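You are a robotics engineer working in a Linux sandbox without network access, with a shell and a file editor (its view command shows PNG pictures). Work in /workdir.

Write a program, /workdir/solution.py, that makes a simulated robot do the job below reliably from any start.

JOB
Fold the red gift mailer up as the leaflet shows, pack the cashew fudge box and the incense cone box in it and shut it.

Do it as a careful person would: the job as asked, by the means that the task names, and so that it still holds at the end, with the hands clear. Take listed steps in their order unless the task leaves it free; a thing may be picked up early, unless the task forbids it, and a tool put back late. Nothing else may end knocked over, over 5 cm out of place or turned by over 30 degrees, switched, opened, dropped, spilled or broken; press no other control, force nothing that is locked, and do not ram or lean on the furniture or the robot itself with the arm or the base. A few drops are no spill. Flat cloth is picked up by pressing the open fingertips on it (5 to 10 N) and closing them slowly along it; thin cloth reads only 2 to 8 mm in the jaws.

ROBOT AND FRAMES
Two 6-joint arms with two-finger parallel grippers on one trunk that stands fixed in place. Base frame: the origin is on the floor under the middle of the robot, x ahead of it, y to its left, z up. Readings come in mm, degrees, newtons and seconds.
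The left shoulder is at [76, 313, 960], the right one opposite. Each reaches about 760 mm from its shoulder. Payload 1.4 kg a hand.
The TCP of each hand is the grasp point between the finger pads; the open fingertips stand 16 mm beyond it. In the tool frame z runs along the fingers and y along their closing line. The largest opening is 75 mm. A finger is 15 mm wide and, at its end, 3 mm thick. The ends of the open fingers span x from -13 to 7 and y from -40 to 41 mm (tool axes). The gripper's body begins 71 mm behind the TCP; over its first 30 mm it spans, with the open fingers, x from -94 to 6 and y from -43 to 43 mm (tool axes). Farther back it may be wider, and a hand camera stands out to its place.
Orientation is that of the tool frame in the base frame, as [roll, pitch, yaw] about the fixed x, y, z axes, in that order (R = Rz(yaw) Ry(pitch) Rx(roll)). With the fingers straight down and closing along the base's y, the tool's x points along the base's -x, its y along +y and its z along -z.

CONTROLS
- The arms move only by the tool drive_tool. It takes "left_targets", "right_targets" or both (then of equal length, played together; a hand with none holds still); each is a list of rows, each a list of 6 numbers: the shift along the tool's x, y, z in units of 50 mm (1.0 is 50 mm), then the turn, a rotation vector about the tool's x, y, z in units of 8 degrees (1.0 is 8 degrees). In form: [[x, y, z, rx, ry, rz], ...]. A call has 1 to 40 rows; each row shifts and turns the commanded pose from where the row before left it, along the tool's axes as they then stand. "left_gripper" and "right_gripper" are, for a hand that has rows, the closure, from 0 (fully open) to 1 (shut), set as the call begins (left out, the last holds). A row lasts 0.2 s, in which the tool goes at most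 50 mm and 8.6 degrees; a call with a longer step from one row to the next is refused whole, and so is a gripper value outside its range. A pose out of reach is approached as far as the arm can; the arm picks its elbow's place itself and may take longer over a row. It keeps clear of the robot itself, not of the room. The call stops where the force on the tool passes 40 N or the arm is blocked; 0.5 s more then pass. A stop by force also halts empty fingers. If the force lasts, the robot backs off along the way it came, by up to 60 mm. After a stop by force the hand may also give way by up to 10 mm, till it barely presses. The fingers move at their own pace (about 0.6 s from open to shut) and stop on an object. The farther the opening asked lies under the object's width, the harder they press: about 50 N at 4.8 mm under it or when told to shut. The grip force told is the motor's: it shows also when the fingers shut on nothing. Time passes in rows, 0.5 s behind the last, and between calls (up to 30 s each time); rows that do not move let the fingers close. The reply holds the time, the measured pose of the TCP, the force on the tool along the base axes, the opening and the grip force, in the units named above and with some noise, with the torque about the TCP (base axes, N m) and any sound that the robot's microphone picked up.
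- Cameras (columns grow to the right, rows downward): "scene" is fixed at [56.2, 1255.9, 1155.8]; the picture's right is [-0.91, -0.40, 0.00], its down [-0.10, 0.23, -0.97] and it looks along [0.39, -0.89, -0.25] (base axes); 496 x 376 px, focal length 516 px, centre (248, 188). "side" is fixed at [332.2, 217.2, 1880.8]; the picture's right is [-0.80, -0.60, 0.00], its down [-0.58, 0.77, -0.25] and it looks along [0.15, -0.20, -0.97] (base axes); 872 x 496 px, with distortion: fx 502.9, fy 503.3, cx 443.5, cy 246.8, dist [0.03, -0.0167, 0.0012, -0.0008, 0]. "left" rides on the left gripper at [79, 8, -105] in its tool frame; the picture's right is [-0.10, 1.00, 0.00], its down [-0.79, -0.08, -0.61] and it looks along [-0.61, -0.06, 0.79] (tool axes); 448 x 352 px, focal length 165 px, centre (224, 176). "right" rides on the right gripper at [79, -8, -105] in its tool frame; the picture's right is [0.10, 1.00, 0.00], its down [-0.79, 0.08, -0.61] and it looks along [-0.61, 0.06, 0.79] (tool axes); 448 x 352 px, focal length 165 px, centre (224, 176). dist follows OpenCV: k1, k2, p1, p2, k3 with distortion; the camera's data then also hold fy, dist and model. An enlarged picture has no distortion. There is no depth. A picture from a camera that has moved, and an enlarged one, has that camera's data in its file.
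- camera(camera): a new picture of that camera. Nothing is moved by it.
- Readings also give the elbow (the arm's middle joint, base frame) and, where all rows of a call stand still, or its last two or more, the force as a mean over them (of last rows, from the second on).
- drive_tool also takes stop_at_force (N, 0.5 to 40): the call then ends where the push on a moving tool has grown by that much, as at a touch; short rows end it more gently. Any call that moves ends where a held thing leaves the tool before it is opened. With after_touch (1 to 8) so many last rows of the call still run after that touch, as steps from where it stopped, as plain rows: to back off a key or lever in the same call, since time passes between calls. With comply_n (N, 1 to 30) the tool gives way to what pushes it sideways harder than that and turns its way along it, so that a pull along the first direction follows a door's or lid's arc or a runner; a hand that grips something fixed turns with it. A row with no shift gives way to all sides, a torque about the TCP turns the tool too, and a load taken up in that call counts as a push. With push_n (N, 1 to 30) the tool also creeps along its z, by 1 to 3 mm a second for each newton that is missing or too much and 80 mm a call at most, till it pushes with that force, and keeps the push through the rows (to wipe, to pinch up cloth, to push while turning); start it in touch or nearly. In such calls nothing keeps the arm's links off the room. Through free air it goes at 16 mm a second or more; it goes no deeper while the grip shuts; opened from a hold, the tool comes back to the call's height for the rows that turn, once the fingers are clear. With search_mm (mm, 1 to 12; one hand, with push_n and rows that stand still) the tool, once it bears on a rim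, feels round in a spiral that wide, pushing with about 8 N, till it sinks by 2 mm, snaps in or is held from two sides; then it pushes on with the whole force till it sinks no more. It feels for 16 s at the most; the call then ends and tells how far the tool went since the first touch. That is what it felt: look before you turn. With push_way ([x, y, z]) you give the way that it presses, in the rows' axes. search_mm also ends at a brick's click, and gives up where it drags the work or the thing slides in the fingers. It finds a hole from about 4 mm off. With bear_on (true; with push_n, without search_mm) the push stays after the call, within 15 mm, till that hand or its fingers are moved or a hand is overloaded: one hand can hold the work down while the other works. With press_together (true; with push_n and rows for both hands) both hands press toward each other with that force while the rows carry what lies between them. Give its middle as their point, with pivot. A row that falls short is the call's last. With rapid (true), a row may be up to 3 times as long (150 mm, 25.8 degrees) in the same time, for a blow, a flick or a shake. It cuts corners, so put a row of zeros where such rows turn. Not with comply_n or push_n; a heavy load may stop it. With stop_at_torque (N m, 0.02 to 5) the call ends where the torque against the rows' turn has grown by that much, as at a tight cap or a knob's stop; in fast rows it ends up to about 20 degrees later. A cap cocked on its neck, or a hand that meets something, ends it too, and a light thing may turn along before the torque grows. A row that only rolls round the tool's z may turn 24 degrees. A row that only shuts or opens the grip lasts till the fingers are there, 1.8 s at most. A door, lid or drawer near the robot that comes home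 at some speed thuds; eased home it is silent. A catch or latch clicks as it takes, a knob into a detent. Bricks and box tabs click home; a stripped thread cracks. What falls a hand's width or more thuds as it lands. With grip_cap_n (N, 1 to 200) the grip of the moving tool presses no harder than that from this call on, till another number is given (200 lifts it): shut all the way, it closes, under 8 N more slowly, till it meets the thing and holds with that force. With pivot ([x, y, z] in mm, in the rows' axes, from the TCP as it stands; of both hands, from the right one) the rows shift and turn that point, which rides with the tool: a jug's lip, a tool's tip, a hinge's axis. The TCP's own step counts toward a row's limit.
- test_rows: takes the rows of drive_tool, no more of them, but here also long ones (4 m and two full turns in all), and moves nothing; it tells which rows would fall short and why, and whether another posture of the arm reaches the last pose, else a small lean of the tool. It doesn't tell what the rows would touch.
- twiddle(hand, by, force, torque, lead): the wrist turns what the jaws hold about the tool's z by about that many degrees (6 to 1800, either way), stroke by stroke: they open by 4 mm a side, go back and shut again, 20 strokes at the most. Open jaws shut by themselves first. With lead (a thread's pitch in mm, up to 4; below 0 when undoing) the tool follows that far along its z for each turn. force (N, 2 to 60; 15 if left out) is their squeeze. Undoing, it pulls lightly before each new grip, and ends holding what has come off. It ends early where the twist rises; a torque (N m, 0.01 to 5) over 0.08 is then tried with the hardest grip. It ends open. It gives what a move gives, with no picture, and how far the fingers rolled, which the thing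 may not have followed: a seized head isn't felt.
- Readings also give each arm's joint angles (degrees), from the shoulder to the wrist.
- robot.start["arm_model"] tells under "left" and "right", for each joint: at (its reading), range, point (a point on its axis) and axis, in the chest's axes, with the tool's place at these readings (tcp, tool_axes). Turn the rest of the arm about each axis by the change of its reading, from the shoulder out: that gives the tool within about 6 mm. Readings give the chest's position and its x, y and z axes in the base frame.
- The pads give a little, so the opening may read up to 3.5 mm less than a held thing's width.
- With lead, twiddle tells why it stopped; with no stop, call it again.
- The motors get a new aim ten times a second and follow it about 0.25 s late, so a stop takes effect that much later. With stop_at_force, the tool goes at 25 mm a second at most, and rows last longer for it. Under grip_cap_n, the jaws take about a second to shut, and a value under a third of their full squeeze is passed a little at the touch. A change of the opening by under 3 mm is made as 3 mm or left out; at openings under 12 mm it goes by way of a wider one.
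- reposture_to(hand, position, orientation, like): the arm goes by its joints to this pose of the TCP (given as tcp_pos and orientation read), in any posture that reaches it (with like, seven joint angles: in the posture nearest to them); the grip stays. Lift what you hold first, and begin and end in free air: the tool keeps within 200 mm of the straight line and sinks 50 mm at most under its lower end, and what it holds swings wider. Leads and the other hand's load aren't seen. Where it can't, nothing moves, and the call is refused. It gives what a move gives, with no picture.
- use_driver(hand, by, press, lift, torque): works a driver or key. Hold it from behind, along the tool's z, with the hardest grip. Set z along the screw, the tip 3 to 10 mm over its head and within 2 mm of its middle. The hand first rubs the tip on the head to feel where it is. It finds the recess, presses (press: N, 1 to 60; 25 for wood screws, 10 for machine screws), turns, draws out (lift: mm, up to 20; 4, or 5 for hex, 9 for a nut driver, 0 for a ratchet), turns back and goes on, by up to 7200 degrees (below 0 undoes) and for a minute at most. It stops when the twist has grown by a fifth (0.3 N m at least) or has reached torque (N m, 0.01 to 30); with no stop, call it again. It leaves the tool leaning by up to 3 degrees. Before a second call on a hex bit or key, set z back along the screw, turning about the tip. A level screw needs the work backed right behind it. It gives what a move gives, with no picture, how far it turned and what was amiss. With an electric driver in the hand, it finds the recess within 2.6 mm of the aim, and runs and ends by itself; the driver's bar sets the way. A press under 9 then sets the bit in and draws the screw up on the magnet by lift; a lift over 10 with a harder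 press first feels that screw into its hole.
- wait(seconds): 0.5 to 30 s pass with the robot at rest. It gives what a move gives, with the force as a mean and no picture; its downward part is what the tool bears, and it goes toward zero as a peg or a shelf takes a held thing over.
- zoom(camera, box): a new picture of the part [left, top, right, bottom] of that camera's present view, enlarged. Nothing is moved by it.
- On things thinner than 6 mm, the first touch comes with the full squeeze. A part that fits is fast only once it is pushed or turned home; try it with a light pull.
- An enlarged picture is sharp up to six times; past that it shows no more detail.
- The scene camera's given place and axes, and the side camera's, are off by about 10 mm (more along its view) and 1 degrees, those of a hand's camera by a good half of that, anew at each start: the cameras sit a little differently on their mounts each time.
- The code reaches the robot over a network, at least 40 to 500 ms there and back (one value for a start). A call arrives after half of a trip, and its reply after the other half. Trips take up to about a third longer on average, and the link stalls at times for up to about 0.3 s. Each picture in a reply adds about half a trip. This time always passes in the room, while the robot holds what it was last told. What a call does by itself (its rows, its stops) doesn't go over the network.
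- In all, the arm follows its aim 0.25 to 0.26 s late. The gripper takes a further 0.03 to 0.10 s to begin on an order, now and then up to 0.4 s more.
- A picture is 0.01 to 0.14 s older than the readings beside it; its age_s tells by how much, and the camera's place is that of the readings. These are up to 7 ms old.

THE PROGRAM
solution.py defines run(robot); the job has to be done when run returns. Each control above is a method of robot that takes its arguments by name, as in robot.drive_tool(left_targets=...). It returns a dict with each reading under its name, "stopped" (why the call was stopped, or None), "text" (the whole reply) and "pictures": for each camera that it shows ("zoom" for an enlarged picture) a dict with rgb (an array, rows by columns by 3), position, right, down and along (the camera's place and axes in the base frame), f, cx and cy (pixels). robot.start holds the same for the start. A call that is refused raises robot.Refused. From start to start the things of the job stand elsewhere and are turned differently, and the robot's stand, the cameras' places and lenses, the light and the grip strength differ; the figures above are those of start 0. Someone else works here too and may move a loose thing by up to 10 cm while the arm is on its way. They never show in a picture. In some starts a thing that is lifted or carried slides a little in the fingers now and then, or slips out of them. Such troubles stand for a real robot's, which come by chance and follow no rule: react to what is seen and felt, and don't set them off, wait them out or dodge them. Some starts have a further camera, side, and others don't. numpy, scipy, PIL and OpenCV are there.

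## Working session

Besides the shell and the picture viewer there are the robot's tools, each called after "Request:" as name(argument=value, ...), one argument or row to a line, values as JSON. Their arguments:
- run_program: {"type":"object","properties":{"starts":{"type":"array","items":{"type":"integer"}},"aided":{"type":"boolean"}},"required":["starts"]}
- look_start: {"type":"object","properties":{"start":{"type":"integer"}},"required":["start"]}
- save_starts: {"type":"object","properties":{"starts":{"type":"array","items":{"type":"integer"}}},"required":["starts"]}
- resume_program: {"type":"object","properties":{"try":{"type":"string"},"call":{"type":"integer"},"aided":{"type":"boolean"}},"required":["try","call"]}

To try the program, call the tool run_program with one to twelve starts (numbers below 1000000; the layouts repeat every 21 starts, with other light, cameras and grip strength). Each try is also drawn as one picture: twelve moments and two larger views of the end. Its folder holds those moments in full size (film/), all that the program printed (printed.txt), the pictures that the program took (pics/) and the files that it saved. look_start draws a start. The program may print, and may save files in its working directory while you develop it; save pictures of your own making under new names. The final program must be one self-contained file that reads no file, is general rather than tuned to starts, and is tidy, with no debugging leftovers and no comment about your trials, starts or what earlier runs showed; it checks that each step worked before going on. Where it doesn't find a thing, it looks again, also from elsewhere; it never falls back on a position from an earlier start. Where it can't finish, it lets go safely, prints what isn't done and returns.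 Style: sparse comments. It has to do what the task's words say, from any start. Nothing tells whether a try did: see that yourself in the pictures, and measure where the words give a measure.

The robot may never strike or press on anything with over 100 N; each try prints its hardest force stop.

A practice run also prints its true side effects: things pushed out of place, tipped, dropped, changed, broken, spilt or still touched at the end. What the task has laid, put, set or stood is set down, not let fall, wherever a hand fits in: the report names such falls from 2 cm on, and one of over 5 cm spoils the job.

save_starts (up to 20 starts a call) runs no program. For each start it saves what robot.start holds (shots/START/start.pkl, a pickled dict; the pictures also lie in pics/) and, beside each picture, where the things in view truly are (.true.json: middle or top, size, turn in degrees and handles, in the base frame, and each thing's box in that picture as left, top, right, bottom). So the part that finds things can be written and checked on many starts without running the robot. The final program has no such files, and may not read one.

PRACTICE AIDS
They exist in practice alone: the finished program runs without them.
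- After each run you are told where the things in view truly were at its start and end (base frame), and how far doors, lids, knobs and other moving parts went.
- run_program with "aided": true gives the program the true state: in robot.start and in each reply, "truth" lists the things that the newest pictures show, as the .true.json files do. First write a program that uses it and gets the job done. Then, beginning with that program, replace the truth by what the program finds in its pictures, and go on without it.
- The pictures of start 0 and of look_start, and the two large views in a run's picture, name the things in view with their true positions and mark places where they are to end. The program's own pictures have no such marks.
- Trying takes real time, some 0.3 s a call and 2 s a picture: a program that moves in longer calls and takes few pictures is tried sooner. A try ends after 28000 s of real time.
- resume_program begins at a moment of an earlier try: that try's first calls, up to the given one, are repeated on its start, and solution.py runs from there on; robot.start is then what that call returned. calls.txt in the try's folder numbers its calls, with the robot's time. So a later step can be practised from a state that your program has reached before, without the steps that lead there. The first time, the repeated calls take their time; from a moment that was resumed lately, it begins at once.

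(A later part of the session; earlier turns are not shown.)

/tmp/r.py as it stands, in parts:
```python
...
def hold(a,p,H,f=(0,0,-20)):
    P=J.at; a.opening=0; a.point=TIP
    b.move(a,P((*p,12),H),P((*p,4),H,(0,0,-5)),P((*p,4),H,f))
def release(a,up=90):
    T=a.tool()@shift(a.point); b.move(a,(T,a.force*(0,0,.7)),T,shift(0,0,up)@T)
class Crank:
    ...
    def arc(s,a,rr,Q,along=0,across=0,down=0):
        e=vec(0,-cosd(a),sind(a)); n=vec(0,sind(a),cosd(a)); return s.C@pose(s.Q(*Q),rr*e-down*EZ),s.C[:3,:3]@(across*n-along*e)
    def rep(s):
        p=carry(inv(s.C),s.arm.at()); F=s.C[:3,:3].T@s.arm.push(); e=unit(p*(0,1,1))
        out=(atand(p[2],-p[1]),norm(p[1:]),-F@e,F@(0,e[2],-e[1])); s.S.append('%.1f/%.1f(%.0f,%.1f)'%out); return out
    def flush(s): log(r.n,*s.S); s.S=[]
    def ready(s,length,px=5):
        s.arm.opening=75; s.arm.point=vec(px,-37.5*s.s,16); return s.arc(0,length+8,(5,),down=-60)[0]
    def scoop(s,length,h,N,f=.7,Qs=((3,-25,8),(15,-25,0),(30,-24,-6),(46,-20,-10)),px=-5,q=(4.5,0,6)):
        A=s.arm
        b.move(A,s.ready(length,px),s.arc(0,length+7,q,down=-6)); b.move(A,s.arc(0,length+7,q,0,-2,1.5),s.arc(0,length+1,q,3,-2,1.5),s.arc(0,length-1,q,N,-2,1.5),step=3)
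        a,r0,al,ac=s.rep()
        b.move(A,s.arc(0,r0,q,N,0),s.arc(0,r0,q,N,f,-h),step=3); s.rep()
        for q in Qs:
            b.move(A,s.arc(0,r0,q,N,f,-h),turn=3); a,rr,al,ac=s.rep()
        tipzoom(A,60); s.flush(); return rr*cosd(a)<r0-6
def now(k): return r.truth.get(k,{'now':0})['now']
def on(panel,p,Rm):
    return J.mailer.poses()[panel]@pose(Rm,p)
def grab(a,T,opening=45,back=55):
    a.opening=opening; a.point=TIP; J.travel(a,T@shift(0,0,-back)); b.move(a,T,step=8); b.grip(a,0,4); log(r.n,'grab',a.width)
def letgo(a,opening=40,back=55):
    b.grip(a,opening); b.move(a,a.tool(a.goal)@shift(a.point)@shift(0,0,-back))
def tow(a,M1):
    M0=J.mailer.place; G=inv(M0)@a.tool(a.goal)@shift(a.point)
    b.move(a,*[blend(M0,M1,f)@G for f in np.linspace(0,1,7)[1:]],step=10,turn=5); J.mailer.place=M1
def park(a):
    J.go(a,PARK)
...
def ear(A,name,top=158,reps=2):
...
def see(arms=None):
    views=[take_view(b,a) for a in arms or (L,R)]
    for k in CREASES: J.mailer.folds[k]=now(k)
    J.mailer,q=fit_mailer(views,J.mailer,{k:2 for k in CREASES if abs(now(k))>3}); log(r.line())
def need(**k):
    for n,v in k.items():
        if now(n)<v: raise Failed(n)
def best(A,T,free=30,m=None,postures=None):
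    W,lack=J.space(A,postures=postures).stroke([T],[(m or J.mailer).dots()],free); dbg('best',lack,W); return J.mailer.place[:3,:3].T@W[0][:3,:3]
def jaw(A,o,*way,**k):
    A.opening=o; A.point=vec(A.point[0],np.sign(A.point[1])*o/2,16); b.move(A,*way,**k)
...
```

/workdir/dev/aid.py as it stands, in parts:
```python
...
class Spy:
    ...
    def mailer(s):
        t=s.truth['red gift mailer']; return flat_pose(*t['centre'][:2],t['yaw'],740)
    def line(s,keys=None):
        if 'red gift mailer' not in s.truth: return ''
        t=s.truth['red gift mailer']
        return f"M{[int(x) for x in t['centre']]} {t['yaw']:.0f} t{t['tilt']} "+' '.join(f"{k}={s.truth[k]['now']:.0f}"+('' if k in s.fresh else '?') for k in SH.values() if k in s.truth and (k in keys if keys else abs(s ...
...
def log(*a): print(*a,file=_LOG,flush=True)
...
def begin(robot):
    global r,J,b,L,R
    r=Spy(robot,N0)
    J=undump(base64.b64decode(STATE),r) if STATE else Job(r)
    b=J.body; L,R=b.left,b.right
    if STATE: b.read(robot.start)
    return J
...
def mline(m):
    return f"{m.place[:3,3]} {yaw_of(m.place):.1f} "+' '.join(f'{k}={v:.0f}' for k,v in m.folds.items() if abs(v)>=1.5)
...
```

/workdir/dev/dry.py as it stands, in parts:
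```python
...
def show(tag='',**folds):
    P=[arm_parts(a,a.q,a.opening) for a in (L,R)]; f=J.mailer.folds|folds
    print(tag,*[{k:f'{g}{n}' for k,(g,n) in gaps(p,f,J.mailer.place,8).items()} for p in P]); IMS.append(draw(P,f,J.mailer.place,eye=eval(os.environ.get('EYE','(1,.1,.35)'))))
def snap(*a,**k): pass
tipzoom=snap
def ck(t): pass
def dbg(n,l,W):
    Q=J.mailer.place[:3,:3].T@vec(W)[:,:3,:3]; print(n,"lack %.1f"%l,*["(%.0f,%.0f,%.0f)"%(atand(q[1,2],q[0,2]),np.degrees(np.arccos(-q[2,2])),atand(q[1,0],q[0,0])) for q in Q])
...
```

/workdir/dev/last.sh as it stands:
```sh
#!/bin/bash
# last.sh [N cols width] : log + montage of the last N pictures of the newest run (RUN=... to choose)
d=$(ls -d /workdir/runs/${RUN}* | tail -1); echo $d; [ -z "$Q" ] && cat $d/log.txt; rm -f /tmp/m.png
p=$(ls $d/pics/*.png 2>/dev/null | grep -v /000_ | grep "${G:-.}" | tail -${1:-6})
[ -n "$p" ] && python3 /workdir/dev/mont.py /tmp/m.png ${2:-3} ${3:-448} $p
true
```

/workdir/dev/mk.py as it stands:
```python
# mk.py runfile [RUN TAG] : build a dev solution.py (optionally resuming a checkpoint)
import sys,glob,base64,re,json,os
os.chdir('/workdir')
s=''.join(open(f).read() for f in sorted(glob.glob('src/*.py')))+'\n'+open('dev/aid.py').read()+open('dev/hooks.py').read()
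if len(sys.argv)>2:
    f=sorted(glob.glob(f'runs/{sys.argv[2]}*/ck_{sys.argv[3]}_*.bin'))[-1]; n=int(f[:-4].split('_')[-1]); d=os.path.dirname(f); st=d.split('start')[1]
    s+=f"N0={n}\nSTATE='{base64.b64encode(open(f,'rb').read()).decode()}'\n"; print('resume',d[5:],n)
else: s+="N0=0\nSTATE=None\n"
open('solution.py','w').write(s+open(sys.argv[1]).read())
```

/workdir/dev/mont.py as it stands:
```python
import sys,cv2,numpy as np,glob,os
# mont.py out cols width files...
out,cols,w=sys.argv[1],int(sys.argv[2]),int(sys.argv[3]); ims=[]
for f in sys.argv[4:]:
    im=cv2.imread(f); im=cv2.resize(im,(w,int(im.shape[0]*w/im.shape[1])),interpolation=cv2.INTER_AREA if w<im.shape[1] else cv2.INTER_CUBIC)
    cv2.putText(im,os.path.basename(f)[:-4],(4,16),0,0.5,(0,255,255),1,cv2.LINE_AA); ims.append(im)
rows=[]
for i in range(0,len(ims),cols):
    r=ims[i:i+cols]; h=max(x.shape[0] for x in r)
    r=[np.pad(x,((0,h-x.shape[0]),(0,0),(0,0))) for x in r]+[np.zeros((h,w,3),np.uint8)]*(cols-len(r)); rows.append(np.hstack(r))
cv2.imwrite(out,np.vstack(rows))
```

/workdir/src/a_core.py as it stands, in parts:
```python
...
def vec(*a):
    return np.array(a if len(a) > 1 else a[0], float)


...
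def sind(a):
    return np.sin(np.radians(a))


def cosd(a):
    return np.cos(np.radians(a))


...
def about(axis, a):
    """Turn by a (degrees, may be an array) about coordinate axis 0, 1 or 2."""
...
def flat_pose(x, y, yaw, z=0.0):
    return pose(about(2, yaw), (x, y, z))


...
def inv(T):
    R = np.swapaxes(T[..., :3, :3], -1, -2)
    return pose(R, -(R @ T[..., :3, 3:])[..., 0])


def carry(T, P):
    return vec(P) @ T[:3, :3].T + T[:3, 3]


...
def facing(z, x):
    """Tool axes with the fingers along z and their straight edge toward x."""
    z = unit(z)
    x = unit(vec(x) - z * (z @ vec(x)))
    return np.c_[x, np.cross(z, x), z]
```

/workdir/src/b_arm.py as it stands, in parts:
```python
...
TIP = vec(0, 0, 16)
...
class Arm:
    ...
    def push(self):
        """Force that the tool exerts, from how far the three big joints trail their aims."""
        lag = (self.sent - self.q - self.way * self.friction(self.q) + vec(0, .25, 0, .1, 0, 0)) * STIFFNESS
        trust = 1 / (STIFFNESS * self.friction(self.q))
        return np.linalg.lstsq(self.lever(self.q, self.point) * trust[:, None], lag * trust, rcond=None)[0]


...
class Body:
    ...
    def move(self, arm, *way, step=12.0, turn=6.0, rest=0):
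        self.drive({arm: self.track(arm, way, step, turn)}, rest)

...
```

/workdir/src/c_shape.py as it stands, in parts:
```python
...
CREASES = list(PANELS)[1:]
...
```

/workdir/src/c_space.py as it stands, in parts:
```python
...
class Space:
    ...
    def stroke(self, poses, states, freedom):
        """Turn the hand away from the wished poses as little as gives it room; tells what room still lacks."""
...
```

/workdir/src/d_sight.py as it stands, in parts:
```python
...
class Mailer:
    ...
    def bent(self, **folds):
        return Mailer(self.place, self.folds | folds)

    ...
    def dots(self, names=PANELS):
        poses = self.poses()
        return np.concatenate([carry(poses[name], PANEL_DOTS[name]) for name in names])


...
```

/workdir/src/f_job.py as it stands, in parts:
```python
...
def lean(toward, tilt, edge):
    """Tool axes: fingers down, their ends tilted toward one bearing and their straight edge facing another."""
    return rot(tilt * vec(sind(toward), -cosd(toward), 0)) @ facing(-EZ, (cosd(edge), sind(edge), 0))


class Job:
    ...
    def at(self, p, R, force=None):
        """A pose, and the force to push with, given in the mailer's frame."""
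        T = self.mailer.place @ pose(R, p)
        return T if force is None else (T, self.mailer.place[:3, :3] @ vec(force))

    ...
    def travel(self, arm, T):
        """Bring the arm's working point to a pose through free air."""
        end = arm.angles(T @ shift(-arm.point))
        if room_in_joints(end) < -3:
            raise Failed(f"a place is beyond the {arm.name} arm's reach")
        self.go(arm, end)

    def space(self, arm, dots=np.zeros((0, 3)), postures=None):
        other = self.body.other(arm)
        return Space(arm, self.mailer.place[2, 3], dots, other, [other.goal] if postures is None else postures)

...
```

Request:
resume_program(
  try="045_start28",
  call=181,
  aided=true,
)

```text
start 28: the program ran to its end; ended at 448 s after 26 calls; force stops 0; side effects: gift box is still touched; gift box left inner is still touched; picture: runs/047_start28/film.png
truly, at the start (base frame, mm): red gift mailer middle [498.0, 224.0, 741.0], turned -60.0 degrees; cashew fudge box middle [391.0, -28.0, 753.0], turned 169.0 degrees; red gift mailer inside top [502.0, 226.0, 743.0], turned -60.0 degrees; incense cone box middle [376.0, -120.0, 752.0], turned 174.0 degrees; red gift mailer left front ear middle [355.0, 288.0, 741.0], turned to -0.0 degrees (shut 90.0, open 0.0); red gift mailer front wall middle [418.0, 177.0, 741.0], turned to 0.0 degrees (shut 90.0, open 0.0); red gift mailer left outer wall middle [431.0, 341.0, 741.0], turned to 0.0 degrees (shut 90.0, open 0.0); red gift mailer left wall top middle [413.0, 371.0, 741.0], turned to 0.0 degrees (shut 90.0, open 0.0); red gift mailer left inner wall middle [396.0, 400.0, 741.0], turned to 0.0 degrees (shut 90.0, open 0.0); red gift mailer left back ear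 middle [514.0, 380.0, 741.0], turned to 0.0 degrees (shut 90.0, open 0.0); red gift mailer right front ear middle [483.0, 67.0, 741.0], turned to -0.0 degrees (shut 90.0, open 0.0); red gift mailer back wall middle [579.0, 270.0, 741.0], turned to -0.0 degrees (shut 90.0, open 0.0); red gift mailer right outer wall middle [566.0, 107.0, 741.0], turned to 0.0 degrees (shut 90.0, open 0.0); red gift mailer right wall top middle [583.0, 77.0, 741.0], turned to 0.0 degrees (shut 90.0, open 0.0); gold gift tray middle [384.0, -72.0, 746.0], turned 171.0 degrees; red gift mailer left lid wing middle [601.0, 416.0, 741.0], turned to 0.0 degrees (shut 90.0, open 0.0)
truly, at the end (base frame, mm): red gift mailer middle [405.0, 332.0, 741.0], turned -76.0 degrees; cashew fudge box middle [391.0, -28.0, 753.0], turned 169.0 degrees; red gift mailer inside top [409.0, 333.0, 743.0], turned -76.0 degrees; incense cone box middle [376.0, -120.0, 752.0], turned 174.0 degrees; red gift mailer right outer wall middle [438.0, 201.0, 742.0], turned to 0.7 degrees (shut 90.0, open 0.0); red gift mailer front wall middle [340.0, 315.0, 772.0], turned to 78.4 degrees (shut 90.0, open 0.0); red gift mailer left front ear middle [341.0, 419.0, 777.0], turned to 88.6 degrees (shut 90.0, open 0.0); red gift mailer right front ear middle [371.0, 192.0, 771.0], turned to -0.8 degrees (shut 90.0, open 0.0); red gift mailer left inner wall middle [386.0, 407.0, 794.0], turned to 93.3 degrees (shut 90.0, open 0.0); red gift mailer right wall top middle [447.0, 167.0, 742.0], turned to -0.0 degrees (shut 90.0, open 0.0); red gift mailer left outer wall middle [379.0, 434.0, 773.0], turned to 86.3 degrees (shut 90.0, open 0.0); red gift mailer left wall top middle [379.0, 434.0, 807.0], turned to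 32.4 degrees (shut 90.0, open 0.0); red gift mailer right back ear middle [503.0, 225.0, 771.0], turned to -1.2 degrees (shut 90.0, open 0.0); red gift mailer right inner wall middle [455.0, 134.0, 743.0], turned to -0.0 degrees (shut 90.0, open 0.0); red gift mailer left back ear middle [420.0, 439.0, 777.0], turned to 88.6 degrees (shut 90.0, open 0.0); red gift mailer back wall middle [471.0, 348.0, 773.0], turned to 78.4 degrees (shut 90.0, open 0.0)
truly, parts that move: red gift mailer left front ear turns from 90 (shut) to 0 (open) degrees: -0 at the start, -0 to 92.8 on the way, 88.6 at the end; red gift mailer front wall turns from 90 (shut) to 0 (open) degrees: 0 at the start, 0 to 78.4 on the way, 78.4 at the end; red gift mailer left outer wall turns from 90 (shut) to 0 (open) degrees: 0 at the start, 0 to 90.1 on the way, 86.3 at the end; red gift mailer left wall top turns from 90 (shut) to 0 (open) degrees: 0 at the start, 0 to 45.2 on the way, 32.4 at the end; red gift mailer left inner wall turns from 90 (shut) to 0 (open) degrees: 0 at the start, 0 to 112.4 on the way, 93.3 at the end; red gift mailer left back ear turns from 90 (shut) to 0 (open) degrees: 0 at the start, 0 to 89.6 on the way, 88.6 at the end; red gift mailer right front ear turns from 90 (shut) to 0 (open) degrees: -0 at the start, -0.8 to -0 on the way, -0.8 at the end; red gift mailer back wall turns from 90 (shut) to 0 (open) degrees: -0 at the start, -0 to 90.4 on the way, 78.4 at the end
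```

```bash
cd /workdir && G=zoom dev/last.sh 8 4 330
```

```text
/workdir/runs/047_start28
181  l [-34.  -25.8  33.9] [-40.6 -27.5  34. ] F [-1.4  2.6 -6.5] w 43.7
183 snap F=77 B=81 lid=1 wingR=3 earFL=93 earBL=90 earBR=-1 outerL=90 topL=45 innerL=82
185  r [ 88. -10.   4.] [ 89.1 -16.4  -1.1] F [  0.2   0.4 -15.7] w 0.0
187  l [-61.2 -10.   26. ] [-62.1 -19.4  21.6] F [-4.5  1.3 -3.4] w 61.4
188 tip F=76.3 B=76.3 earFL=89.2 earFR=-0.8 earBL=89.2 earBR=-1.2 outerL=88.8 topL=33.7 innerL=100.9
190  l [-73.2 -10.   20. ] [-68.4 -18.1  17.2] F [-7.5  3.  -7.2] w 61.4
191 tip F=76.5 B=76.5 earFL=89.2 earFR=-0.8 earBL=89.3 earBR=-1.2 outerL=89.0 topL=33.1 innerL=105.7
193  l [-85.2 -10.   17. ] [-77.2 -16.1  14.4] F [-9.   2.5 -7.4] w 61.4
194 tip F=77.0 B=77.0 earFL=89.3 earFR=-0.8 earBL=89.3 earBR=-1.2 outerL=89.2 topL=33.0 innerL=108.1
196  l [-94.2 -10.   17. ] [-86.5 -15.8  13.1] F [-9.3  1.2 -5. ] w 61.4
197 tip F=77.4 B=77.5 earFL=89.3 earFR=-0.8 earBL=89.3 earBR=-1.2 outerL=89.2 topL=33.8 innerL=109.7
199  l [-95.2 -10.   17. ] [-89.7 -18.9  12.1] F [-12.8   1.1  -4.1] w 61.4
200 tip F=77.9 B=77.9 earFL=89.3 earFR=-0.8 earBL=89.3 earBR=-1.2 outerL=89.3 topL=34.4 innerL=111.0
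202  l [-95.2 -10.   17. ] [-92.5 -20.1  11.8] F [-15.7   0.4  -2.1] w 61.4
203 tip F=78.3 B=78.3 earFL=89.4 earFR=-0.8 earBL=89.4 earBR=-1.2 outerL=89.4 outerR=0.6 topL=35.4 innerL=112.3
== ck in 203 45s
204 snap F=78 B=78 earFL=89 earFR=-1 earBL=89 earBR=-1 outerL=89 outerR=1 topL=36 innerL=112
206 tip F=78.4 B=78.4 earFL=88.7 earFR=-0.8 earBL=88.7 earBR=-1.2 outerL=86.7 outerR=0.7 topL=32.8 innerL=94.4
207 tip F=78.4 B=78.4 earFL=88.6 earFR=-0.8 earBL=88.6 earBR=-1.2 outerL=86.5 outerR=0.7 topL=32.5 innerL=93.7
```

View /tmp/m.png

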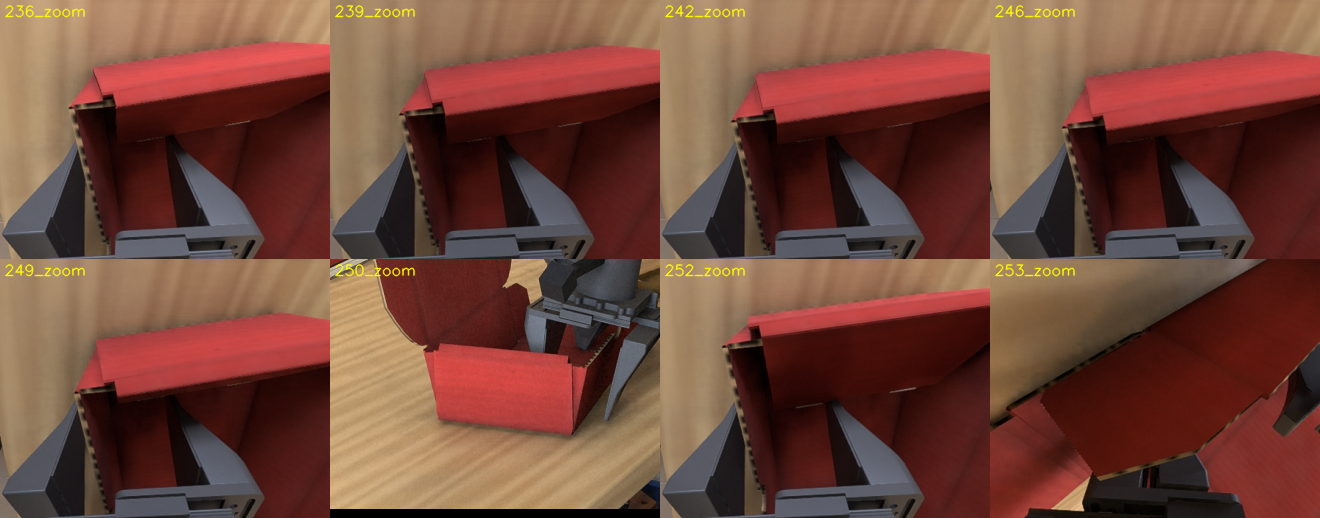

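```bash
cd /workdir
cat >> dev/y1.py <<'E'
def W(s,v,z,Q,f=(0,0,0)): return J.at((-103.2+s,v,z),Q,f)
def tz(tag=''):
    r.zoom(camera='left',box=[94,130,354,334]); p=carry(inv(J.mailer.place),L.at()); log(r.n,tag,(p+(103.2,0,0)).round(),(J.mailer.place[:3,:3].T@L.push()).round(),L.width,r.line(('F','B','outerL','topL','innerL','earFL','earBL')))
def pushB():
    P=J.at; pts=[(175,52)]+[(110,a) for a in (52,65,78,90)]; R.opening=0
    T=[P((u,61.5+135*cosd(a)+5,135*sind(a)),lean(170,60,-10)) for u,a in pts]
    T,lack=J.space(R).stroke(T,[J.mailer.bent(B=max(a,60)).dots() for u,a in pts],45); dbg('B',lack,T)
    J.travel(R,T[0]); b.move(R,*T[1:-1],(T[-1],J.mailer.place[:3,:3]@(0,-1,0))); return lambda:b.move(R,*T[-2::-1])
def pushF():
    P=J.at; Q=lean(140,45,-130); T=[P((60,v,z),Q) for v,z in ((-110,90),(-100,42),(-69,45))]; R.opening=0
    T,lack=J.space(R).stroke(T,[J.mailer.bent(F=a).dots() for a in (65,65,90)],35); dbg('F',lack,T)
    J.travel(R,T[0]); b.move(R,T[1],(T[2],J.mailer.place[:3,:3]@(0,2.5,0)),step=8); return lambda:b.move(R,T[1],T[0])
def press(N,tag):
    z=carry(inv(J.mailer.place),L.at())[2]; z=np.clip(z-4,24,62); o=11+np.sqrt(47**2-(68-z)**2)
    jaw(L,o,W(o-3,-12,z,lean(90,26,-90),(0,0,-N)),step=4,rest=3); tz(tag)
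E
cat dev/y1.py > /tmp/r.py; cat >> /tmp/r.py <<'E'
def run(robot):
    begin(robot); P=J.at; J.mailer.folds|=dict(F=67,B=60,outerL=90,topL=30,innerL=50,earFL=90,earBL=90)
    Q=lambda t:about(1,-t)@lean(90,26,-90)
    b.move(L,W(48,-12,72,Q(8),(-1,0,-6)),step=4); tz()
    for o in (50,25,0): jaw(L,o,W(45,-12,70,Q(8),(-1,0,-6)))
    tz('shut'); L.point=vec(0,-1e-3*Crank(L,(0,0),0,-90).s*-1,16)
    for o in (14,30,45,58): jaw(L,o,W(46,-12,68,Q(-6),(-1.5,0,-6)))
    tz('open'); show('open'); snap(-90,0,50,110); release(R,80); ck('over')
    press(8,'8N'); press(16,'16N'); press(16,'16N')
    for f in (pushB,pushF,pushB):
        undo=f(); tz(f.__name__); press(16,''); press(16,''); undo(); tz('undone'); ck(f.__name__)
    snap(-90,0,50,110)
    z=max(carry(inv(J.mailer.place),L.at())[2],24)
    for o in (30,20,0): jaw(L,o,W(max(o-3,3),-12,z,Q(0),(0,0,-10)),rest=5); tz('squeeze')
    snap(-90,0,50,110); ck('sq')
E
python3 dev/mk.py /tmp/r.py 045 p80 && python3 dev/dry.py | cut -c1-200
```

```text
resume 045_start28 164
open {'innerL': '-3f0'} {'table': '-5f0', 'base': '-2f0'}
B lack 9.3 (143,71,15) (130,75,20) (139,67,4) (139,67,4) (139,67,4)
F lack 0.2 (132,47,-140) (127,46,-145) (120,49,-146)
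pushF:1129<run:1143 room 16 r6 | arms 14 cam BEAM | table 60 f2
<lambda>:1129<run:1143 room 16 r6 | arms 15 cam BEAM | table 60 f2
B lack 9.3 (143,71,15) (130,75,20) (139,67,4) (139,67,4) (139,67,4)
dry ok
```

Request:
resume_program(
  try="045_start28",
  call=164,
  aided=true,
)

```text
start 28: the program crashed; ended at 437 s after 29 calls; force stops 0; side effects: gift box left front ear is still touched; gift box left side is still touched; gift box left inner is still touched; picture: runs/048_start28/film.png
truly, at the start (base frame, mm): red gift mailer middle [498.0, 224.0, 741.0], turned -60.0 degrees; cashew fudge box middle [391.0, -28.0, 753.0], turned 169.0 degrees; red gift mailer inside top [502.0, 226.0, 743.0], turned -60.0 degrees; incense cone box middle [376.0, -120.0, 752.0], turned 174.0 degrees; red gift mailer left front ear middle [355.0, 288.0, 741.0], turned to -0.0 degrees (shut 90.0, open 0.0); red gift mailer front wall middle [418.0, 177.0, 741.0], turned to 0.0 degrees (shut 90.0, open 0.0); red gift mailer left outer wall middle [431.0, 341.0, 741.0], turned to 0.0 degrees (shut 90.0, open 0.0); red gift mailer left wall top middle [413.0, 371.0, 741.0], turned to 0.0 degrees (shut 90.0, open 0.0); red gift mailer left inner wall middle [396.0, 400.0, 741.0], turned to 0.0 degrees (shut 90.0, open 0.0); red gift mailer left back ear middle [514.0, 380.0, 741.0], turned to 0.0 degrees (shut 90.0, open 0.0); red gift mailer right front ear middle [483.0, 67.0, 741.0], turned to -0.0 degrees (shut 90.0, open 0.0); red gift mailer back wall middle [579.0, 270.0, 741.0], turned to -0.0 degrees (shut 90.0, open 0.0); red gift mailer right outer wall middle [566.0, 107.0, 741.0], turned to 0.0 degrees (shut 90.0, open 0.0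); red gift mailer right wall top middle [583.0, 77.0, 741.0], turned to 0.0 degrees (shut 90.0, open 0.0); gold gift tray middle [384.0, -72.0, 746.0], turned 171.0 degrees; red gift mailer left lid wing middle [601.0, 416.0, 741.0], turned to 0.0 degrees (shut 90.0, open 0.0)
truly, at the end (base frame, mm): red gift mailer middle [419.0, 227.0, 743.0], turned -73.0 degrees; cashew fudge box middle [391.0, -37.0, 753.0], turned 171.0 degrees; red gift mailer inside top [423.0, 228.0, 745.0], turned -73.0 degrees; incense cone box middle [374.0, -123.0, 752.0], turned 172.0 degrees; red gift mailer left wall top middle [371.0, 387.0, 745.0], turned to 67.0 degrees (shut 90.0, open 0.0); red gift mailer left inner wall middle [371.0, 389.0, 779.0], turned to 21.6 degrees (shut 90.0, open 0.0); red gift mailer left outer wall middle [381.0, 356.0, 741.0], turned to 0.9 degrees (shut 90.0, open 0.0); red gift mailer left front ear middle [326.0, 327.0, 775.0], turned to 35.2 degrees (shut 90.0, open 0.0); red gift mailer front wall middle [347.0, 206.0, 771.0], turned to 63.5 degrees (shut 90.0, open 0.0); red gift mailer left back ear middle [441.0, 350.0, 780.0], turned to 66.5 degrees (shut 90.0, open 0.0); red gift mailer right front ear middle [383.0, 84.0, 772.0], turned to -1.3 degrees (shut 90.0, open 0.0); red gift mailer left lid wing middle [508.0, 376.0, 846.0], turned to 0.0 degrees (shut 90.0, open 0.0); red gift mailer back wall middle [494.0, 250.0, 770.0], turned to 58.0 degrees (shut 90.0, open 0.0); red gift mailer right outer wall middle [458.0, 97.0, 746.0], turned to 0.9 degrees (shut 90.0, open 0.0); red gift mailer right back ear middle [515.0, 129.0, 780.0], turned to 37.5 degrees (shut 90.0, open 0.0); red gift mailer right wall top middle [468.0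, 64.0, 747.0], turned to 6.9 degrees (shut 90.0, open 0.0)
truly, parts that move: red gift mailer left front ear turns from 90 (shut) to 0 (open) degrees: -0 at the start, -0 to 117.1 on the way, 35.2 at the end; red gift mailer front wall turns from 90 (shut) to 0 (open) degrees: 0 at the start, 0 to 67.3 on the way, 63.5 at the end; red gift mailer left outer wall turns from 90 (shut) to 0 (open) degrees: 0 at the start, 0 to 100.5 on the way, 0.9 at the end; red gift mailer left wall top turns from 90 (shut) to 0 (open) degrees: 0 at the start, 0 to 67 on the way, 67 at the end; red gift mailer left inner wall turns from 90 (shut) to 0 (open) degrees: 0 at the start, 0 to 77 on the way, 21.6 at the end; red gift mailer left back ear turns from 90 (shut) to 0 (open) degrees: 0 at the start, 0 to 114 on the way, 66.5 at the end; red gift mailer right front ear turns from 90 (shut) to 0 (open) degrees: -0 at the start, -1.3 to -0 on the way, -1.3 at the end; red gift mailer back wall turns from 90 (shut) to 0 (open) degrees: -0 at the start, -0 to 63.4 on the way, 58 at the end
Traceback (most recent call last):
  File "solution.py", line 1143, in run
    undo=f(); tz(f.__name__); press(16,''); press(16,''); undo(); tz('undone'); ck(f.__name__)
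  File "solution.py", line 1129, in pushF
    J.travel(R,T[0]); b.move(R,T[1],(T[2],J.mailer.place[:3,:3]@(0,2.5,0)),step=8); return lambda:b.move(R,T[1],T[0])
    ~~~~~~~~^^^^^^^^
  File "solution.py", line 924, in travel
    self.go(arm, end)
    ~~~~~~~^^^^^^^^^^
  File "solution.py", line 931, in go
    self.body.swing({arm: self.space(arm, self.mailer.dots()).route(arm.goal, q)}, rest=1)
    ~~~~~~~~~~~~~~~^^^^^^^^^^^^^^^^^^^^^^^^^^^^^^^^^^^^^^^^^^^^^^^^^^^^^^^^^^^^^^^^^^^^^^^
  File "solution.py", line 339, in swing
    self.drive(plans, rest)
    ~~~~~~~~~~^^^^^^^^^^^^^
  File "solution.py", line 308, in drive
    raise Failed("an arm was stopped: " + str(self.reply["stopped"] or "out of reach"))
<run_path>.Failed: an arm was stopped: stopped in row 29 (left hand): the held thing left the tool; the commanded pose is now the measured one
```

```bash
cd /workdir && G=zoom dev/last.sh 24 6 220
```

```text
/workdir/runs/048_start28
166  [ 43. -14.  76.] [ -0.   3. -12.] 74.7 M[414, 280, 741] -75 t0 F=63 B=60 earFL=113 earBL=111 outerL=100 topL=26 innerL=55
170 shut [ 51. -14.  74.] [-2.  1. -9.] 0.0 M[414, 280, 741] -75 t0 F=62 B=60 earFL=111 earBL=111 outerL=99 topL=26 innerL=58
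175 open [ 39. -17.  70.] [ -0.   2. -10.] 58.1 M[414, 280, 741] -75 t0 F=63 B=61 earFL=70 earBL=67 outerL=52 topL=26 innerL=71
176 snap F=63 B=61 earFL=70 earFR=-1 earBL=67 earBR=-1 outerL=52 topL=26 innerL=71
== ck over 177 21s
179 8N [ 25. -18.  57.] [ 6.  0. -9.] 58.5 M[414, 280, 752] -75 t6 F=63 B=63 earFL=70 earBL=63 outerL=45 topL=31 innerL=73
181 16N [ 40. -61.  25.] [ 0. -1. -4.] 55.9 M[430, 248, 742] -65 t0 F=62 B=63 earFL=55 earBL=63 outerL=37 topL=16 innerL=42
183 16N [ 27. -58.  23.] [  1.   7. -35.] 30.3 M[400, 230, 783] -79 t24 F=49 B=54 earFL=69 earBL=71 outerL=62 topL=48 innerL=25
186 pushB [ 30. -50.  21.] [  1.   6. -33.] 31.1 M[399, 227, 790] -83 t28 F=48 B=42 earFL=71 earBL=69 outerL=64 topL=42 innerL=32
188  [ 30. -50.  21.] [  1.   6. -33.] 31.1 M[399, 227, 790] -83 t28 F=49 B=42 earFL=71 earBL=69 outerL=64 topL=42 innerL=32
190  [ 29. -50.  21.] [  1.   6. -33.] 31.1 M[399, 227, 791] -83 t28 F=49 B=42 earFL=71 earBL=70 outerL=64 topL=42 innerL=32
192 undone [ 31. -45.  21.] [  0.   5. -30.] 30.3 M[420, 234, 789] -75 t27 F=49 B=43 earFL=68 earBL=68 outerL=61 topL=49 innerL=24
== ck pushB 192 67s
  !! 193 ['stopped in row 29 (left hand): the held thing left the tool; the commanded pose is now the measured one']
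```

View /tmp/m.png

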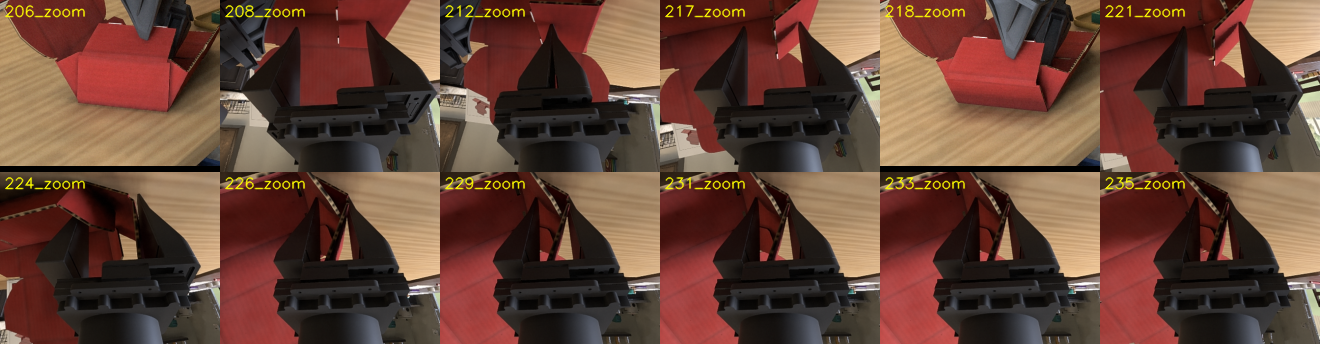

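```bash
cd /workdir
cat dev/y1.py > /tmp/r.py; cat >> /tmp/r.py <<'E'
def run(robot):
    begin(robot); P=J.at; J.mailer.folds|=dict(F=67,B=60,outerL=90,topL=30,innerL=50,earFL=90,earBL=90)
    Q=lambda t:about(1,-t)@lean(90,26,-90)
    b.move(L,W(48,-12,74,Q(5),(0,0,-5)),step=4); tz()
    b.move(L,W(35,-12,96,Q(5),(0,0,-1)),W(0,-12,107,Q(10)),W(-45,-12,102,Q(15)),W(-62,-12,135,Q(15)),step=8)
    L.point=vec(0,-L.point[1],16); jaw(L,56,W(-75,-12,140,Q(15)),W(-72,-12,101,Q(18))); tz('back'); snap(-90,0,50,110); ck('pre')
    b.move(L,W(-48,-12,100,Q(18)),W(-4,-12,105,Q(10),(.8,0,-.5)),W(30,-12,96,Q(0),(1,0,-2)),step=6); tz()
    b.move(L,W(42,-12,82,Q(-4),(0,0,-3)),W(46,-12,67,Q(-3),(-1,0,-5)),step=4)
    tz('over'); show('open'); snap(-90,0,50,110); need(outerL=80); release(R,80); ck('over')
    press(8,'8N'); press(16,'16N'); press(16,'16N')
    for f in (pushB,pushF,pushB):
        need(outerL=80); undo=f(); tz(f.__name__); press(16,''); press(16,''); undo(); tz('undone'); ck(f.__name__)
    snap(-90,0,50,110)
    z=max(carry(inv(J.mailer.place),L.at())[2],24)
    for o in (30,20,0): jaw(L,o,W(max(o-3,3),-12,z,Q(0),(0,0,-10)),rest=5); tz('squeeze')
    snap(-90,0,50,110); ck('sq')
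E
python3 dev/mk.py /tmp/r.py 045 p80 && python3 dev/dry.py | cut -c1-200 | tail -1
```

```text
resume 045_start28 164
dry ok
```

Request:
resume_program(
  try="045_start28",
  call=164,
  aided=true,
)

```text
start 28: the program ran to its end; ended at 474 s after 53 calls; force stops 0; side effects: gift box left inner is still touched; picture: runs/049_start28/film.png
truly, at the start (base frame, mm): red gift mailer middle [498.0, 224.0, 741.0], turned -60.0 degrees; cashew fudge box middle [391.0, -28.0, 753.0], turned 169.0 degrees; red gift mailer inside top [502.0, 226.0, 743.0], turned -60.0 degrees; incense cone box middle [376.0, -120.0, 752.0], turned 174.0 degrees; red gift mailer left front ear middle [355.0, 288.0, 741.0], turned to -0.0 degrees (shut 90.0, open 0.0); red gift mailer front wall middle [418.0, 177.0, 741.0], turned to 0.0 degrees (shut 90.0, open 0.0); red gift mailer left outer wall middle [431.0, 341.0, 741.0], turned to 0.0 degrees (shut 90.0, open 0.0); red gift mailer left wall top middle [413.0, 371.0, 741.0], turned to 0.0 degrees (shut 90.0, open 0.0); red gift mailer left inner wall middle [396.0, 400.0, 741.0], turned to 0.0 degrees (shut 90.0, open 0.0); red gift mailer left back ear middle [514.0, 380.0, 741.0], turned to 0.0 degrees (shut 90.0, open 0.0); red gift mailer right front ear middle [483.0, 67.0, 741.0], turned to -0.0 degrees (shut 90.0, open 0.0); red gift mailer back wall middle [579.0, 270.0, 741.0], turned to -0.0 degrees (shut 90.0, open 0.0); red gift mailer right outer wall middle [566.0, 107.0, 741.0], turned to 0.0 degrees (shut 90.0, open 0.0); red gift mailer right wall top middle [583.0, 77.0, 741.0], turned to 0.0 degrees (shut 90.0, open 0.0); gold gift tray middle [384.0, -72.0, 746.0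], turned 171.0 degrees; red gift mailer left lid wing middle [601.0, 416.0, 741.0], turned to 0.0 degrees (shut 90.0, open 0.0)
truly, at the end (base frame, mm): red gift mailer middle [430.0, 282.0, 741.0], turned -70.0 degrees; cashew fudge box middle [391.0, -28.0, 753.0], turned 169.0 degrees; red gift mailer inside top [434.0, 283.0, 743.0], turned -70.0 degrees; incense cone box middle [376.0, -120.0, 752.0], turned 174.0 degrees; red gift mailer left wall top middle [394.0, 381.0, 808.0], turned to 26.5 degrees (shut 90.0, open 0.0); red gift mailer left inner wall middle [405.0, 350.0, 808.0], turned to 72.0 degrees (shut 90.0, open 0.0); red gift mailer left front ear middle [350.0, 360.0, 780.0], turned to 88.1 degrees (shut 90.0, open 0.0); red gift mailer left outer wall middle [395.0, 381.0, 773.0], turned to 87.0 degrees (shut 90.0, open 0.0); red gift mailer right lid wing middle [578.0, 212.0, 853.0], turned to -3.1 degrees (shut 90.0, open 0.0); red gift mailer left back ear middle [442.0, 393.0, 780.0], turned to 88.1 degrees (shut 90.0, open 0.0); red gift mailer right back ear middle [543.0, 187.0, 769.0], turned to -1.2 degrees (shut 90.0, open 0.0); red gift mailer front wall middle [360.0, 257.0, 770.0], turned to 65.4 degrees (shut 90.0, open 0.0); red gift mailer left lid wing middle [499.0, 429.0, 853.0], turned to 0.0 degrees (shut 90.0, open 0.0); red gift mailer back wall middle [500.0, 307.0, 770.0], turned to 65.1 degrees (shut 90.0, open 0.0); red gift mailer right inner wall middle [498.0, 89.0, 742.0], turned to -0.0 degrees (shut 90.0, open 0.0); red gift mailer right wall top middle [487.0, 122.0, 742.0], turned to -0.0 degrees (shut 90.0, open 0.0)
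truly, parts that move: red gift mailer left front ear turns from 90 (shut) to 0 (open) degrees: -0 at the start, -0 to 117.1 on the way, 88.1 at the end; red gift mailer front wall turns from 90 (shut) to 0 (open) degrees: 0 at the start, 0 to 67.3 on the way, 65.4 at the end; red gift mailer left outer wall turns from 90 (shut) to 0 (open) degrees: 0 at the start, 0 to 100.6 on the way, 87 at the end; red gift mailer left wall top turns from 90 (shut) to 0 (open) degrees: 0 at the start, 0 to 35.8 on the way, 26.5 at the end; red gift mailer left inner wall turns from 90 (shut) to 0 (open) degrees: 0 at the start, 0 to 93.2 on the way, 72 at the end; red gift mailer left back ear turns from 90 (shut) to 0 (open) degrees: 0 at the start, 0 to 114 on the way, 88.1 at the end; red gift mailer right front ear turns from 90 (shut) to 0 (open) degrees: -0 at the start, -0.8 to -0 on the way, -0.8 at the end; red gift mailer back wall turns from 90 (shut) to 0 (open) degrees: -0 at the start, -0 to 66 on the way, 65.1 at the end
```

```bash
cd /workdir && G=zoom dev/last.sh 30 6 220
```

```text
/workdir/runs/049_start28
166  [ 45. -13.  78.] [  0.   3. -11.] 75.1 M[414, 280, 741] -75 t0 F=63 B=60 earFL=115 earBL=113 outerL=101 topL=27 innerL=48
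169 back [-70. -14. 101.] [-1. -0.  3.] 55.9 M[414, 280, 741] -75 t0 F=62 B=59 earFL=70 earBL=68 outerL=55 topL=16 innerL=22
170 snap F=62 B=59 earFL=70 earFR=-1 earBL=68 earBR=-1 outerL=55 topL=16 innerL=22
== ck pre 170 15s
172  [ 30. -13.  97.] [ 1.  0. -3.] 55.9 M[414, 280, 741] -75 t0 F=62 B=59 earFL=96 earBL=95 outerL=91 topL=23 innerL=31
174 over [ 39. -14.  73.] [  1.   3. -12.] 55.9 M[414, 280, 741] -75 t0 F=62 B=60 earFL=97 earBL=96 outerL=93 topL=17 innerL=74
175 snap F=62 B=60 earFL=97 earFR=-1 earBL=96 earBR=-1 outerL=93 topL=17 innerL=74
== ck over 176 32s
178 8N [ 39. -14.  66.] [  4.   3. -15.] 58.5 M[414, 280, 741] -75 t0 F=62 B=62 earFL=98 earBL=97 outerL=93 topL=18 innerL=82
180 16N [ 38. -17.  62.] [  3.   2. -21.] 58.1 M[414, 280, 741] -75 t0 F=63 B=63 earFL=97 earBL=97 outerL=93 topL=15 innerL=89
182 16N [ 37. -18.  59.] [  3.   2. -22.] 58.1 M[414, 280, 741] -75 t0 F=63 B=63 earFL=97 earBL=97 outerL=93 topL=14 innerL=91
185 pushB [ 38. -15.  59.] [  3.   2. -20.] 58.5 M[420, 283, 741] -71 t0 F=64 B=64 earFL=99 earBL=99 outerL=94 topL=13 innerL=93
187  [ 39. -16.  57.] [  3.   3. -22.] 54.8 M[420, 283, 741] -71 t0 F=64 B=64 earFL=99 earBL=99 outerL=94 topL=13 innerL=93
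189  [ 39. -17.  56.] [  3.   3. -24.] 54.8 M[420, 283, 741] -71 t0 F=64 B=64 earFL=100 earBL=100 outerL=94 topL=13 innerL=93
191 undone [ 40. -16.  56.] [  3.   3. -23.] 54.8 M[420, 283, 741] -71 t0 F=65 B=65 earFL=101 earBL=101 outerL=95 topL=13 innerL=93
== ck pushB 191 64s
194 pushF [ 42. -13.  57.] [  2.   2. -22.] 55.1 M[426, 285, 741] -69 t0 F=66 B=66 earFL=104 earBL=104 outerL=96 topL=15 innerL=89
196  [ 42. -12.  56.] [  2.   2. -22.] 55.1 M[426, 285, 741] -69 t0 F=66 B=66 earFL=105 earBL=105 outerL=96 topL=15 innerL=88
198  [ 42. -12.  56.] [  2.   2. -22.] 55.1 M[426, 285, 741] -69 t0 F=66 B=66 earFL=105 earBL=105 outerL=96 topL=16 innerL=88
200 undone [ 43. -12.  56.] [  2.   2. -22.] 55.1 M[426, 285, 741] -69 t0 F=66 B=66 earFL=106 earBL=105 outerL=97 topL=16 innerL=88
== ck pushF 200 87s
203 pushB [ 43. -12.  57.] [  2.   2. -22.] 55.1 M[426, 285, 741] -69 t0 F=66 B=66 earFL=107 earBL=107 outerL=97 topL=16 innerL=86
205  [ 44. -11.  57.] [  2.   3. -23.] 55.1 M[426, 285, 741] -69 t0 F=66 B=66 earFL=107 earBL=107 outerL=97 topL=16 innerL=86
207  [ 44. -10.  61.] [  2.   3. -24.] 55.1 M[426, 285, 741] -69 t0 F=66 B=66 earFL=107 earBL=107 outerL=97 topL=16 innerL=86
209 undone [ 44. -10.  61.] [  2.   3. -24.] 55.1 M[426, 285, 741] -69 t0 F=66 B=66 earFL=107 earBL=107 outerL=97 topL=16 innerL=86
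== ck pushB 209 114s
210 snap F=66 B=66 wingR=-3 earFL=107 earBL=107 earBR=-1 outerL=97 topL=16 innerL=86
212 squeeze [29. -8. 66.] [ -0.   1. -13.] 31.4 M[425, 287, 741] -69 t0 F=66 B=65 earFL=100 earBL=100 outerL=94 topL=14 innerL=90
214 squeeze [19. -7. 69.] [  0.   2. -16.] 21.5 M[426, 285, 741] -70 t0 F=65 B=65 earFL=96 earBL=96 outerL=92 topL=14 innerL=91
216 squeeze [ 3. -4. 75.] [ -0.   4. -21.] 0.0 M[430, 282, 741] -70 t0 F=65 B=65 earFL=88 earBL=88 outerL=87 topL=26 innerL=72
217 snap F=65 B=65 wingR=-3 earFL=88 earBL=88 earBR=-1 outerL=87 topL=26 innerL=72
== ck sq 217 126s
```

View /tmp/m.png

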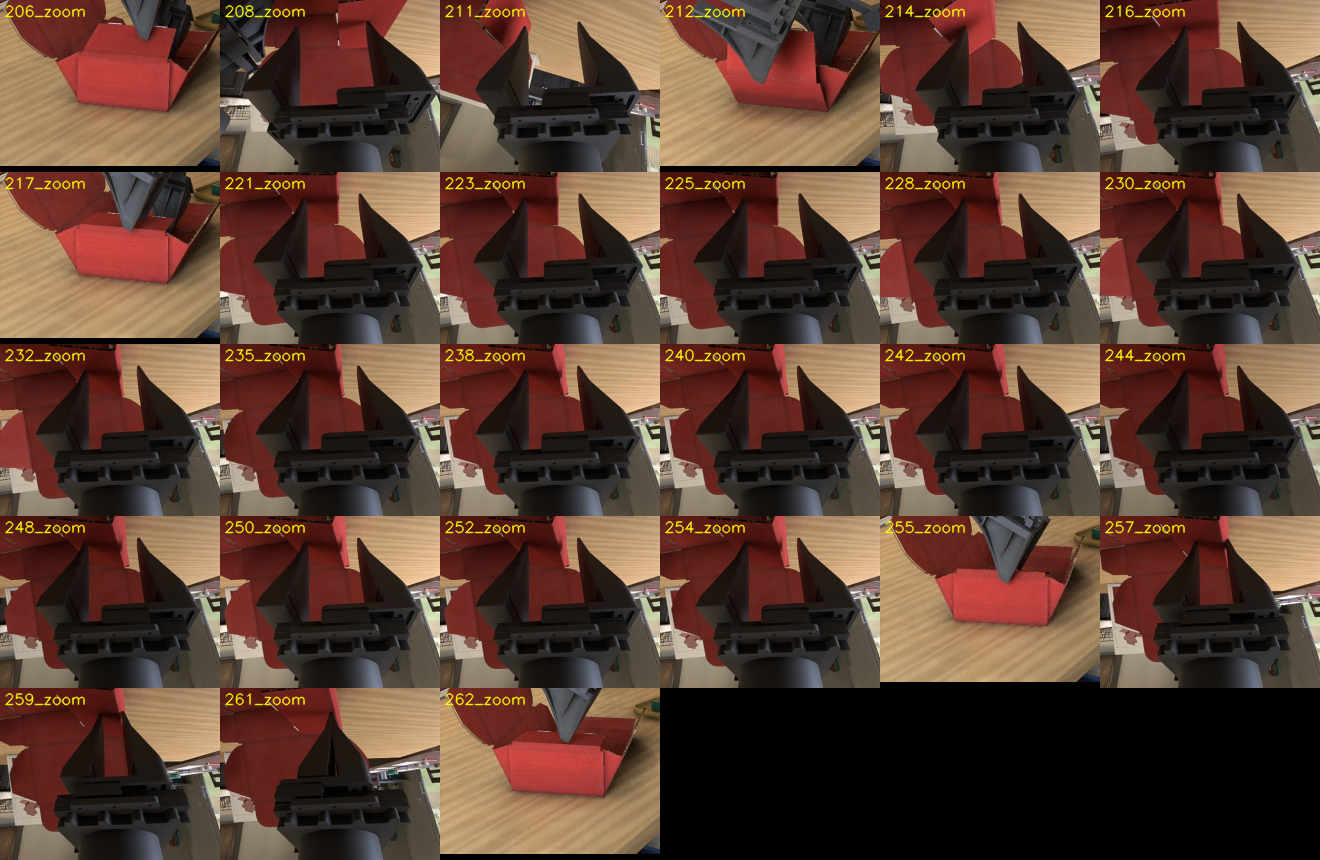

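```bash
cd /workdir
cat >> dev/y1.py <<'E'
def lower(c):
    b.move(c.arm,*[c.arc(*w) for w in ((70,112,(30,-25)),(50,112,(45,-25)),(36,114,(52,-25)),(36,150,(50,-25)))],step=10)
def outer(A,s):
    c=Crank(A,(s*103.2,0),90+90*s,-90); J.travel(A,c.ready(131.6,-5)); c.scoop(131.6,12,5,.6)
    b.move(A,*[c.arc(*w) for w in ((9,127,(50,-20,-8),2,1.5),(20,118,(52,-25,-3),1.5,2),(35,114,(50,-25),1,2),(50,112,(45,-25),0,1.5),(70,112,(32,-25),0,1.5),(88,112,(25,-25),0,1.5))],step=8,turn=3); c.rep(); c.flush(); tipzoom(A,130)
    lower(c); J.mailer.folds['outer'+'LR'[s>0]]=47
E
cat dev/y1.py > /tmp/r.py; cat >> /tmp/r.py <<'E'
def run(robot):
    begin(robot); P=J.at; J.mailer.folds|=dict(F=67,B=60,outerL=47,earFL=68,earBL=68)
    lower(Crank(L,(-103.2,0),0,-90)); release(R,80); park(R)
    L.opening=0; L.point=TIP; H=best(L,P((-35,-10,4),lean(30,25,-90))); J.travel(L,P((-35,-10,70),H)); hold(L,(-35,-10),H)
    ear(R,'earFR',128,1); J.mailer.folds['earFR']=68; ear(R,'earBR',128,1); J.mailer.folds['earBR']=68; ck('ears')
    outer(R,1); release(L,80); park(R); tipzoom(R,170); log(r.line()); ck('outers')
    for k in CREASES: J.mailer.folds[k]=now(k)
    grab(L,on('F',(-35,-61.5-42,0),facing((0,1,0),(-1,0,0)))); tow(L,flat_pose(390,180,-85,J.mailer.place[2,3])); letgo(L); park(L); tipzoom(L,170); tipzoom(R,170); log(r.line(),mline(J.mailer)); ck('P3')
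    see(); snap(0,0,50,170)
E
python3 dev/mk.py /tmp/r.py 044 o90 && python3 dev/dry.py | cut -c1-200
```

```text
resume 044_start28 162
best lack -2.3 (38,23,-87)
earFR lack 0.2 (131,53,-118) (131,53,-118) (131,53,-118) (140,50,-111) (147,47,-106) (156,45,-101) (163,47,-98) (170,49,-96) (174,51,-97)
earFR {'table': '1f0', 'base': '-1f0'} {}
top {'table': '1f0', 'base': '-1f0'} {'earFR': '0f0'}
earBR lack 5.6 (147,63,-111) (150,59,-112) (156,62,-112) (152,51,-110) (149,47,-111) (151,45,-105) (143,48,-110) (135,51,-115) (132,46,-116)
earBR {'table': '1f0', 'base': '-1f0'} {'earBR': '7f1'}
top {'table': '1f0', 'base': '-1f0'} {'earBR': '2f0'}Traceback (most recent call last):
  File "/workdir/dev/dry.py", line 45, in <module>
    try: run(Fake()); print('dry ok')
         ~~~^^^^^^^^
  File "solution", line 1144, in run
  File "solution", line 1136, in outer
  File "solution", line 923, in travel
Failed: a place is beyond the right arm's reach
```

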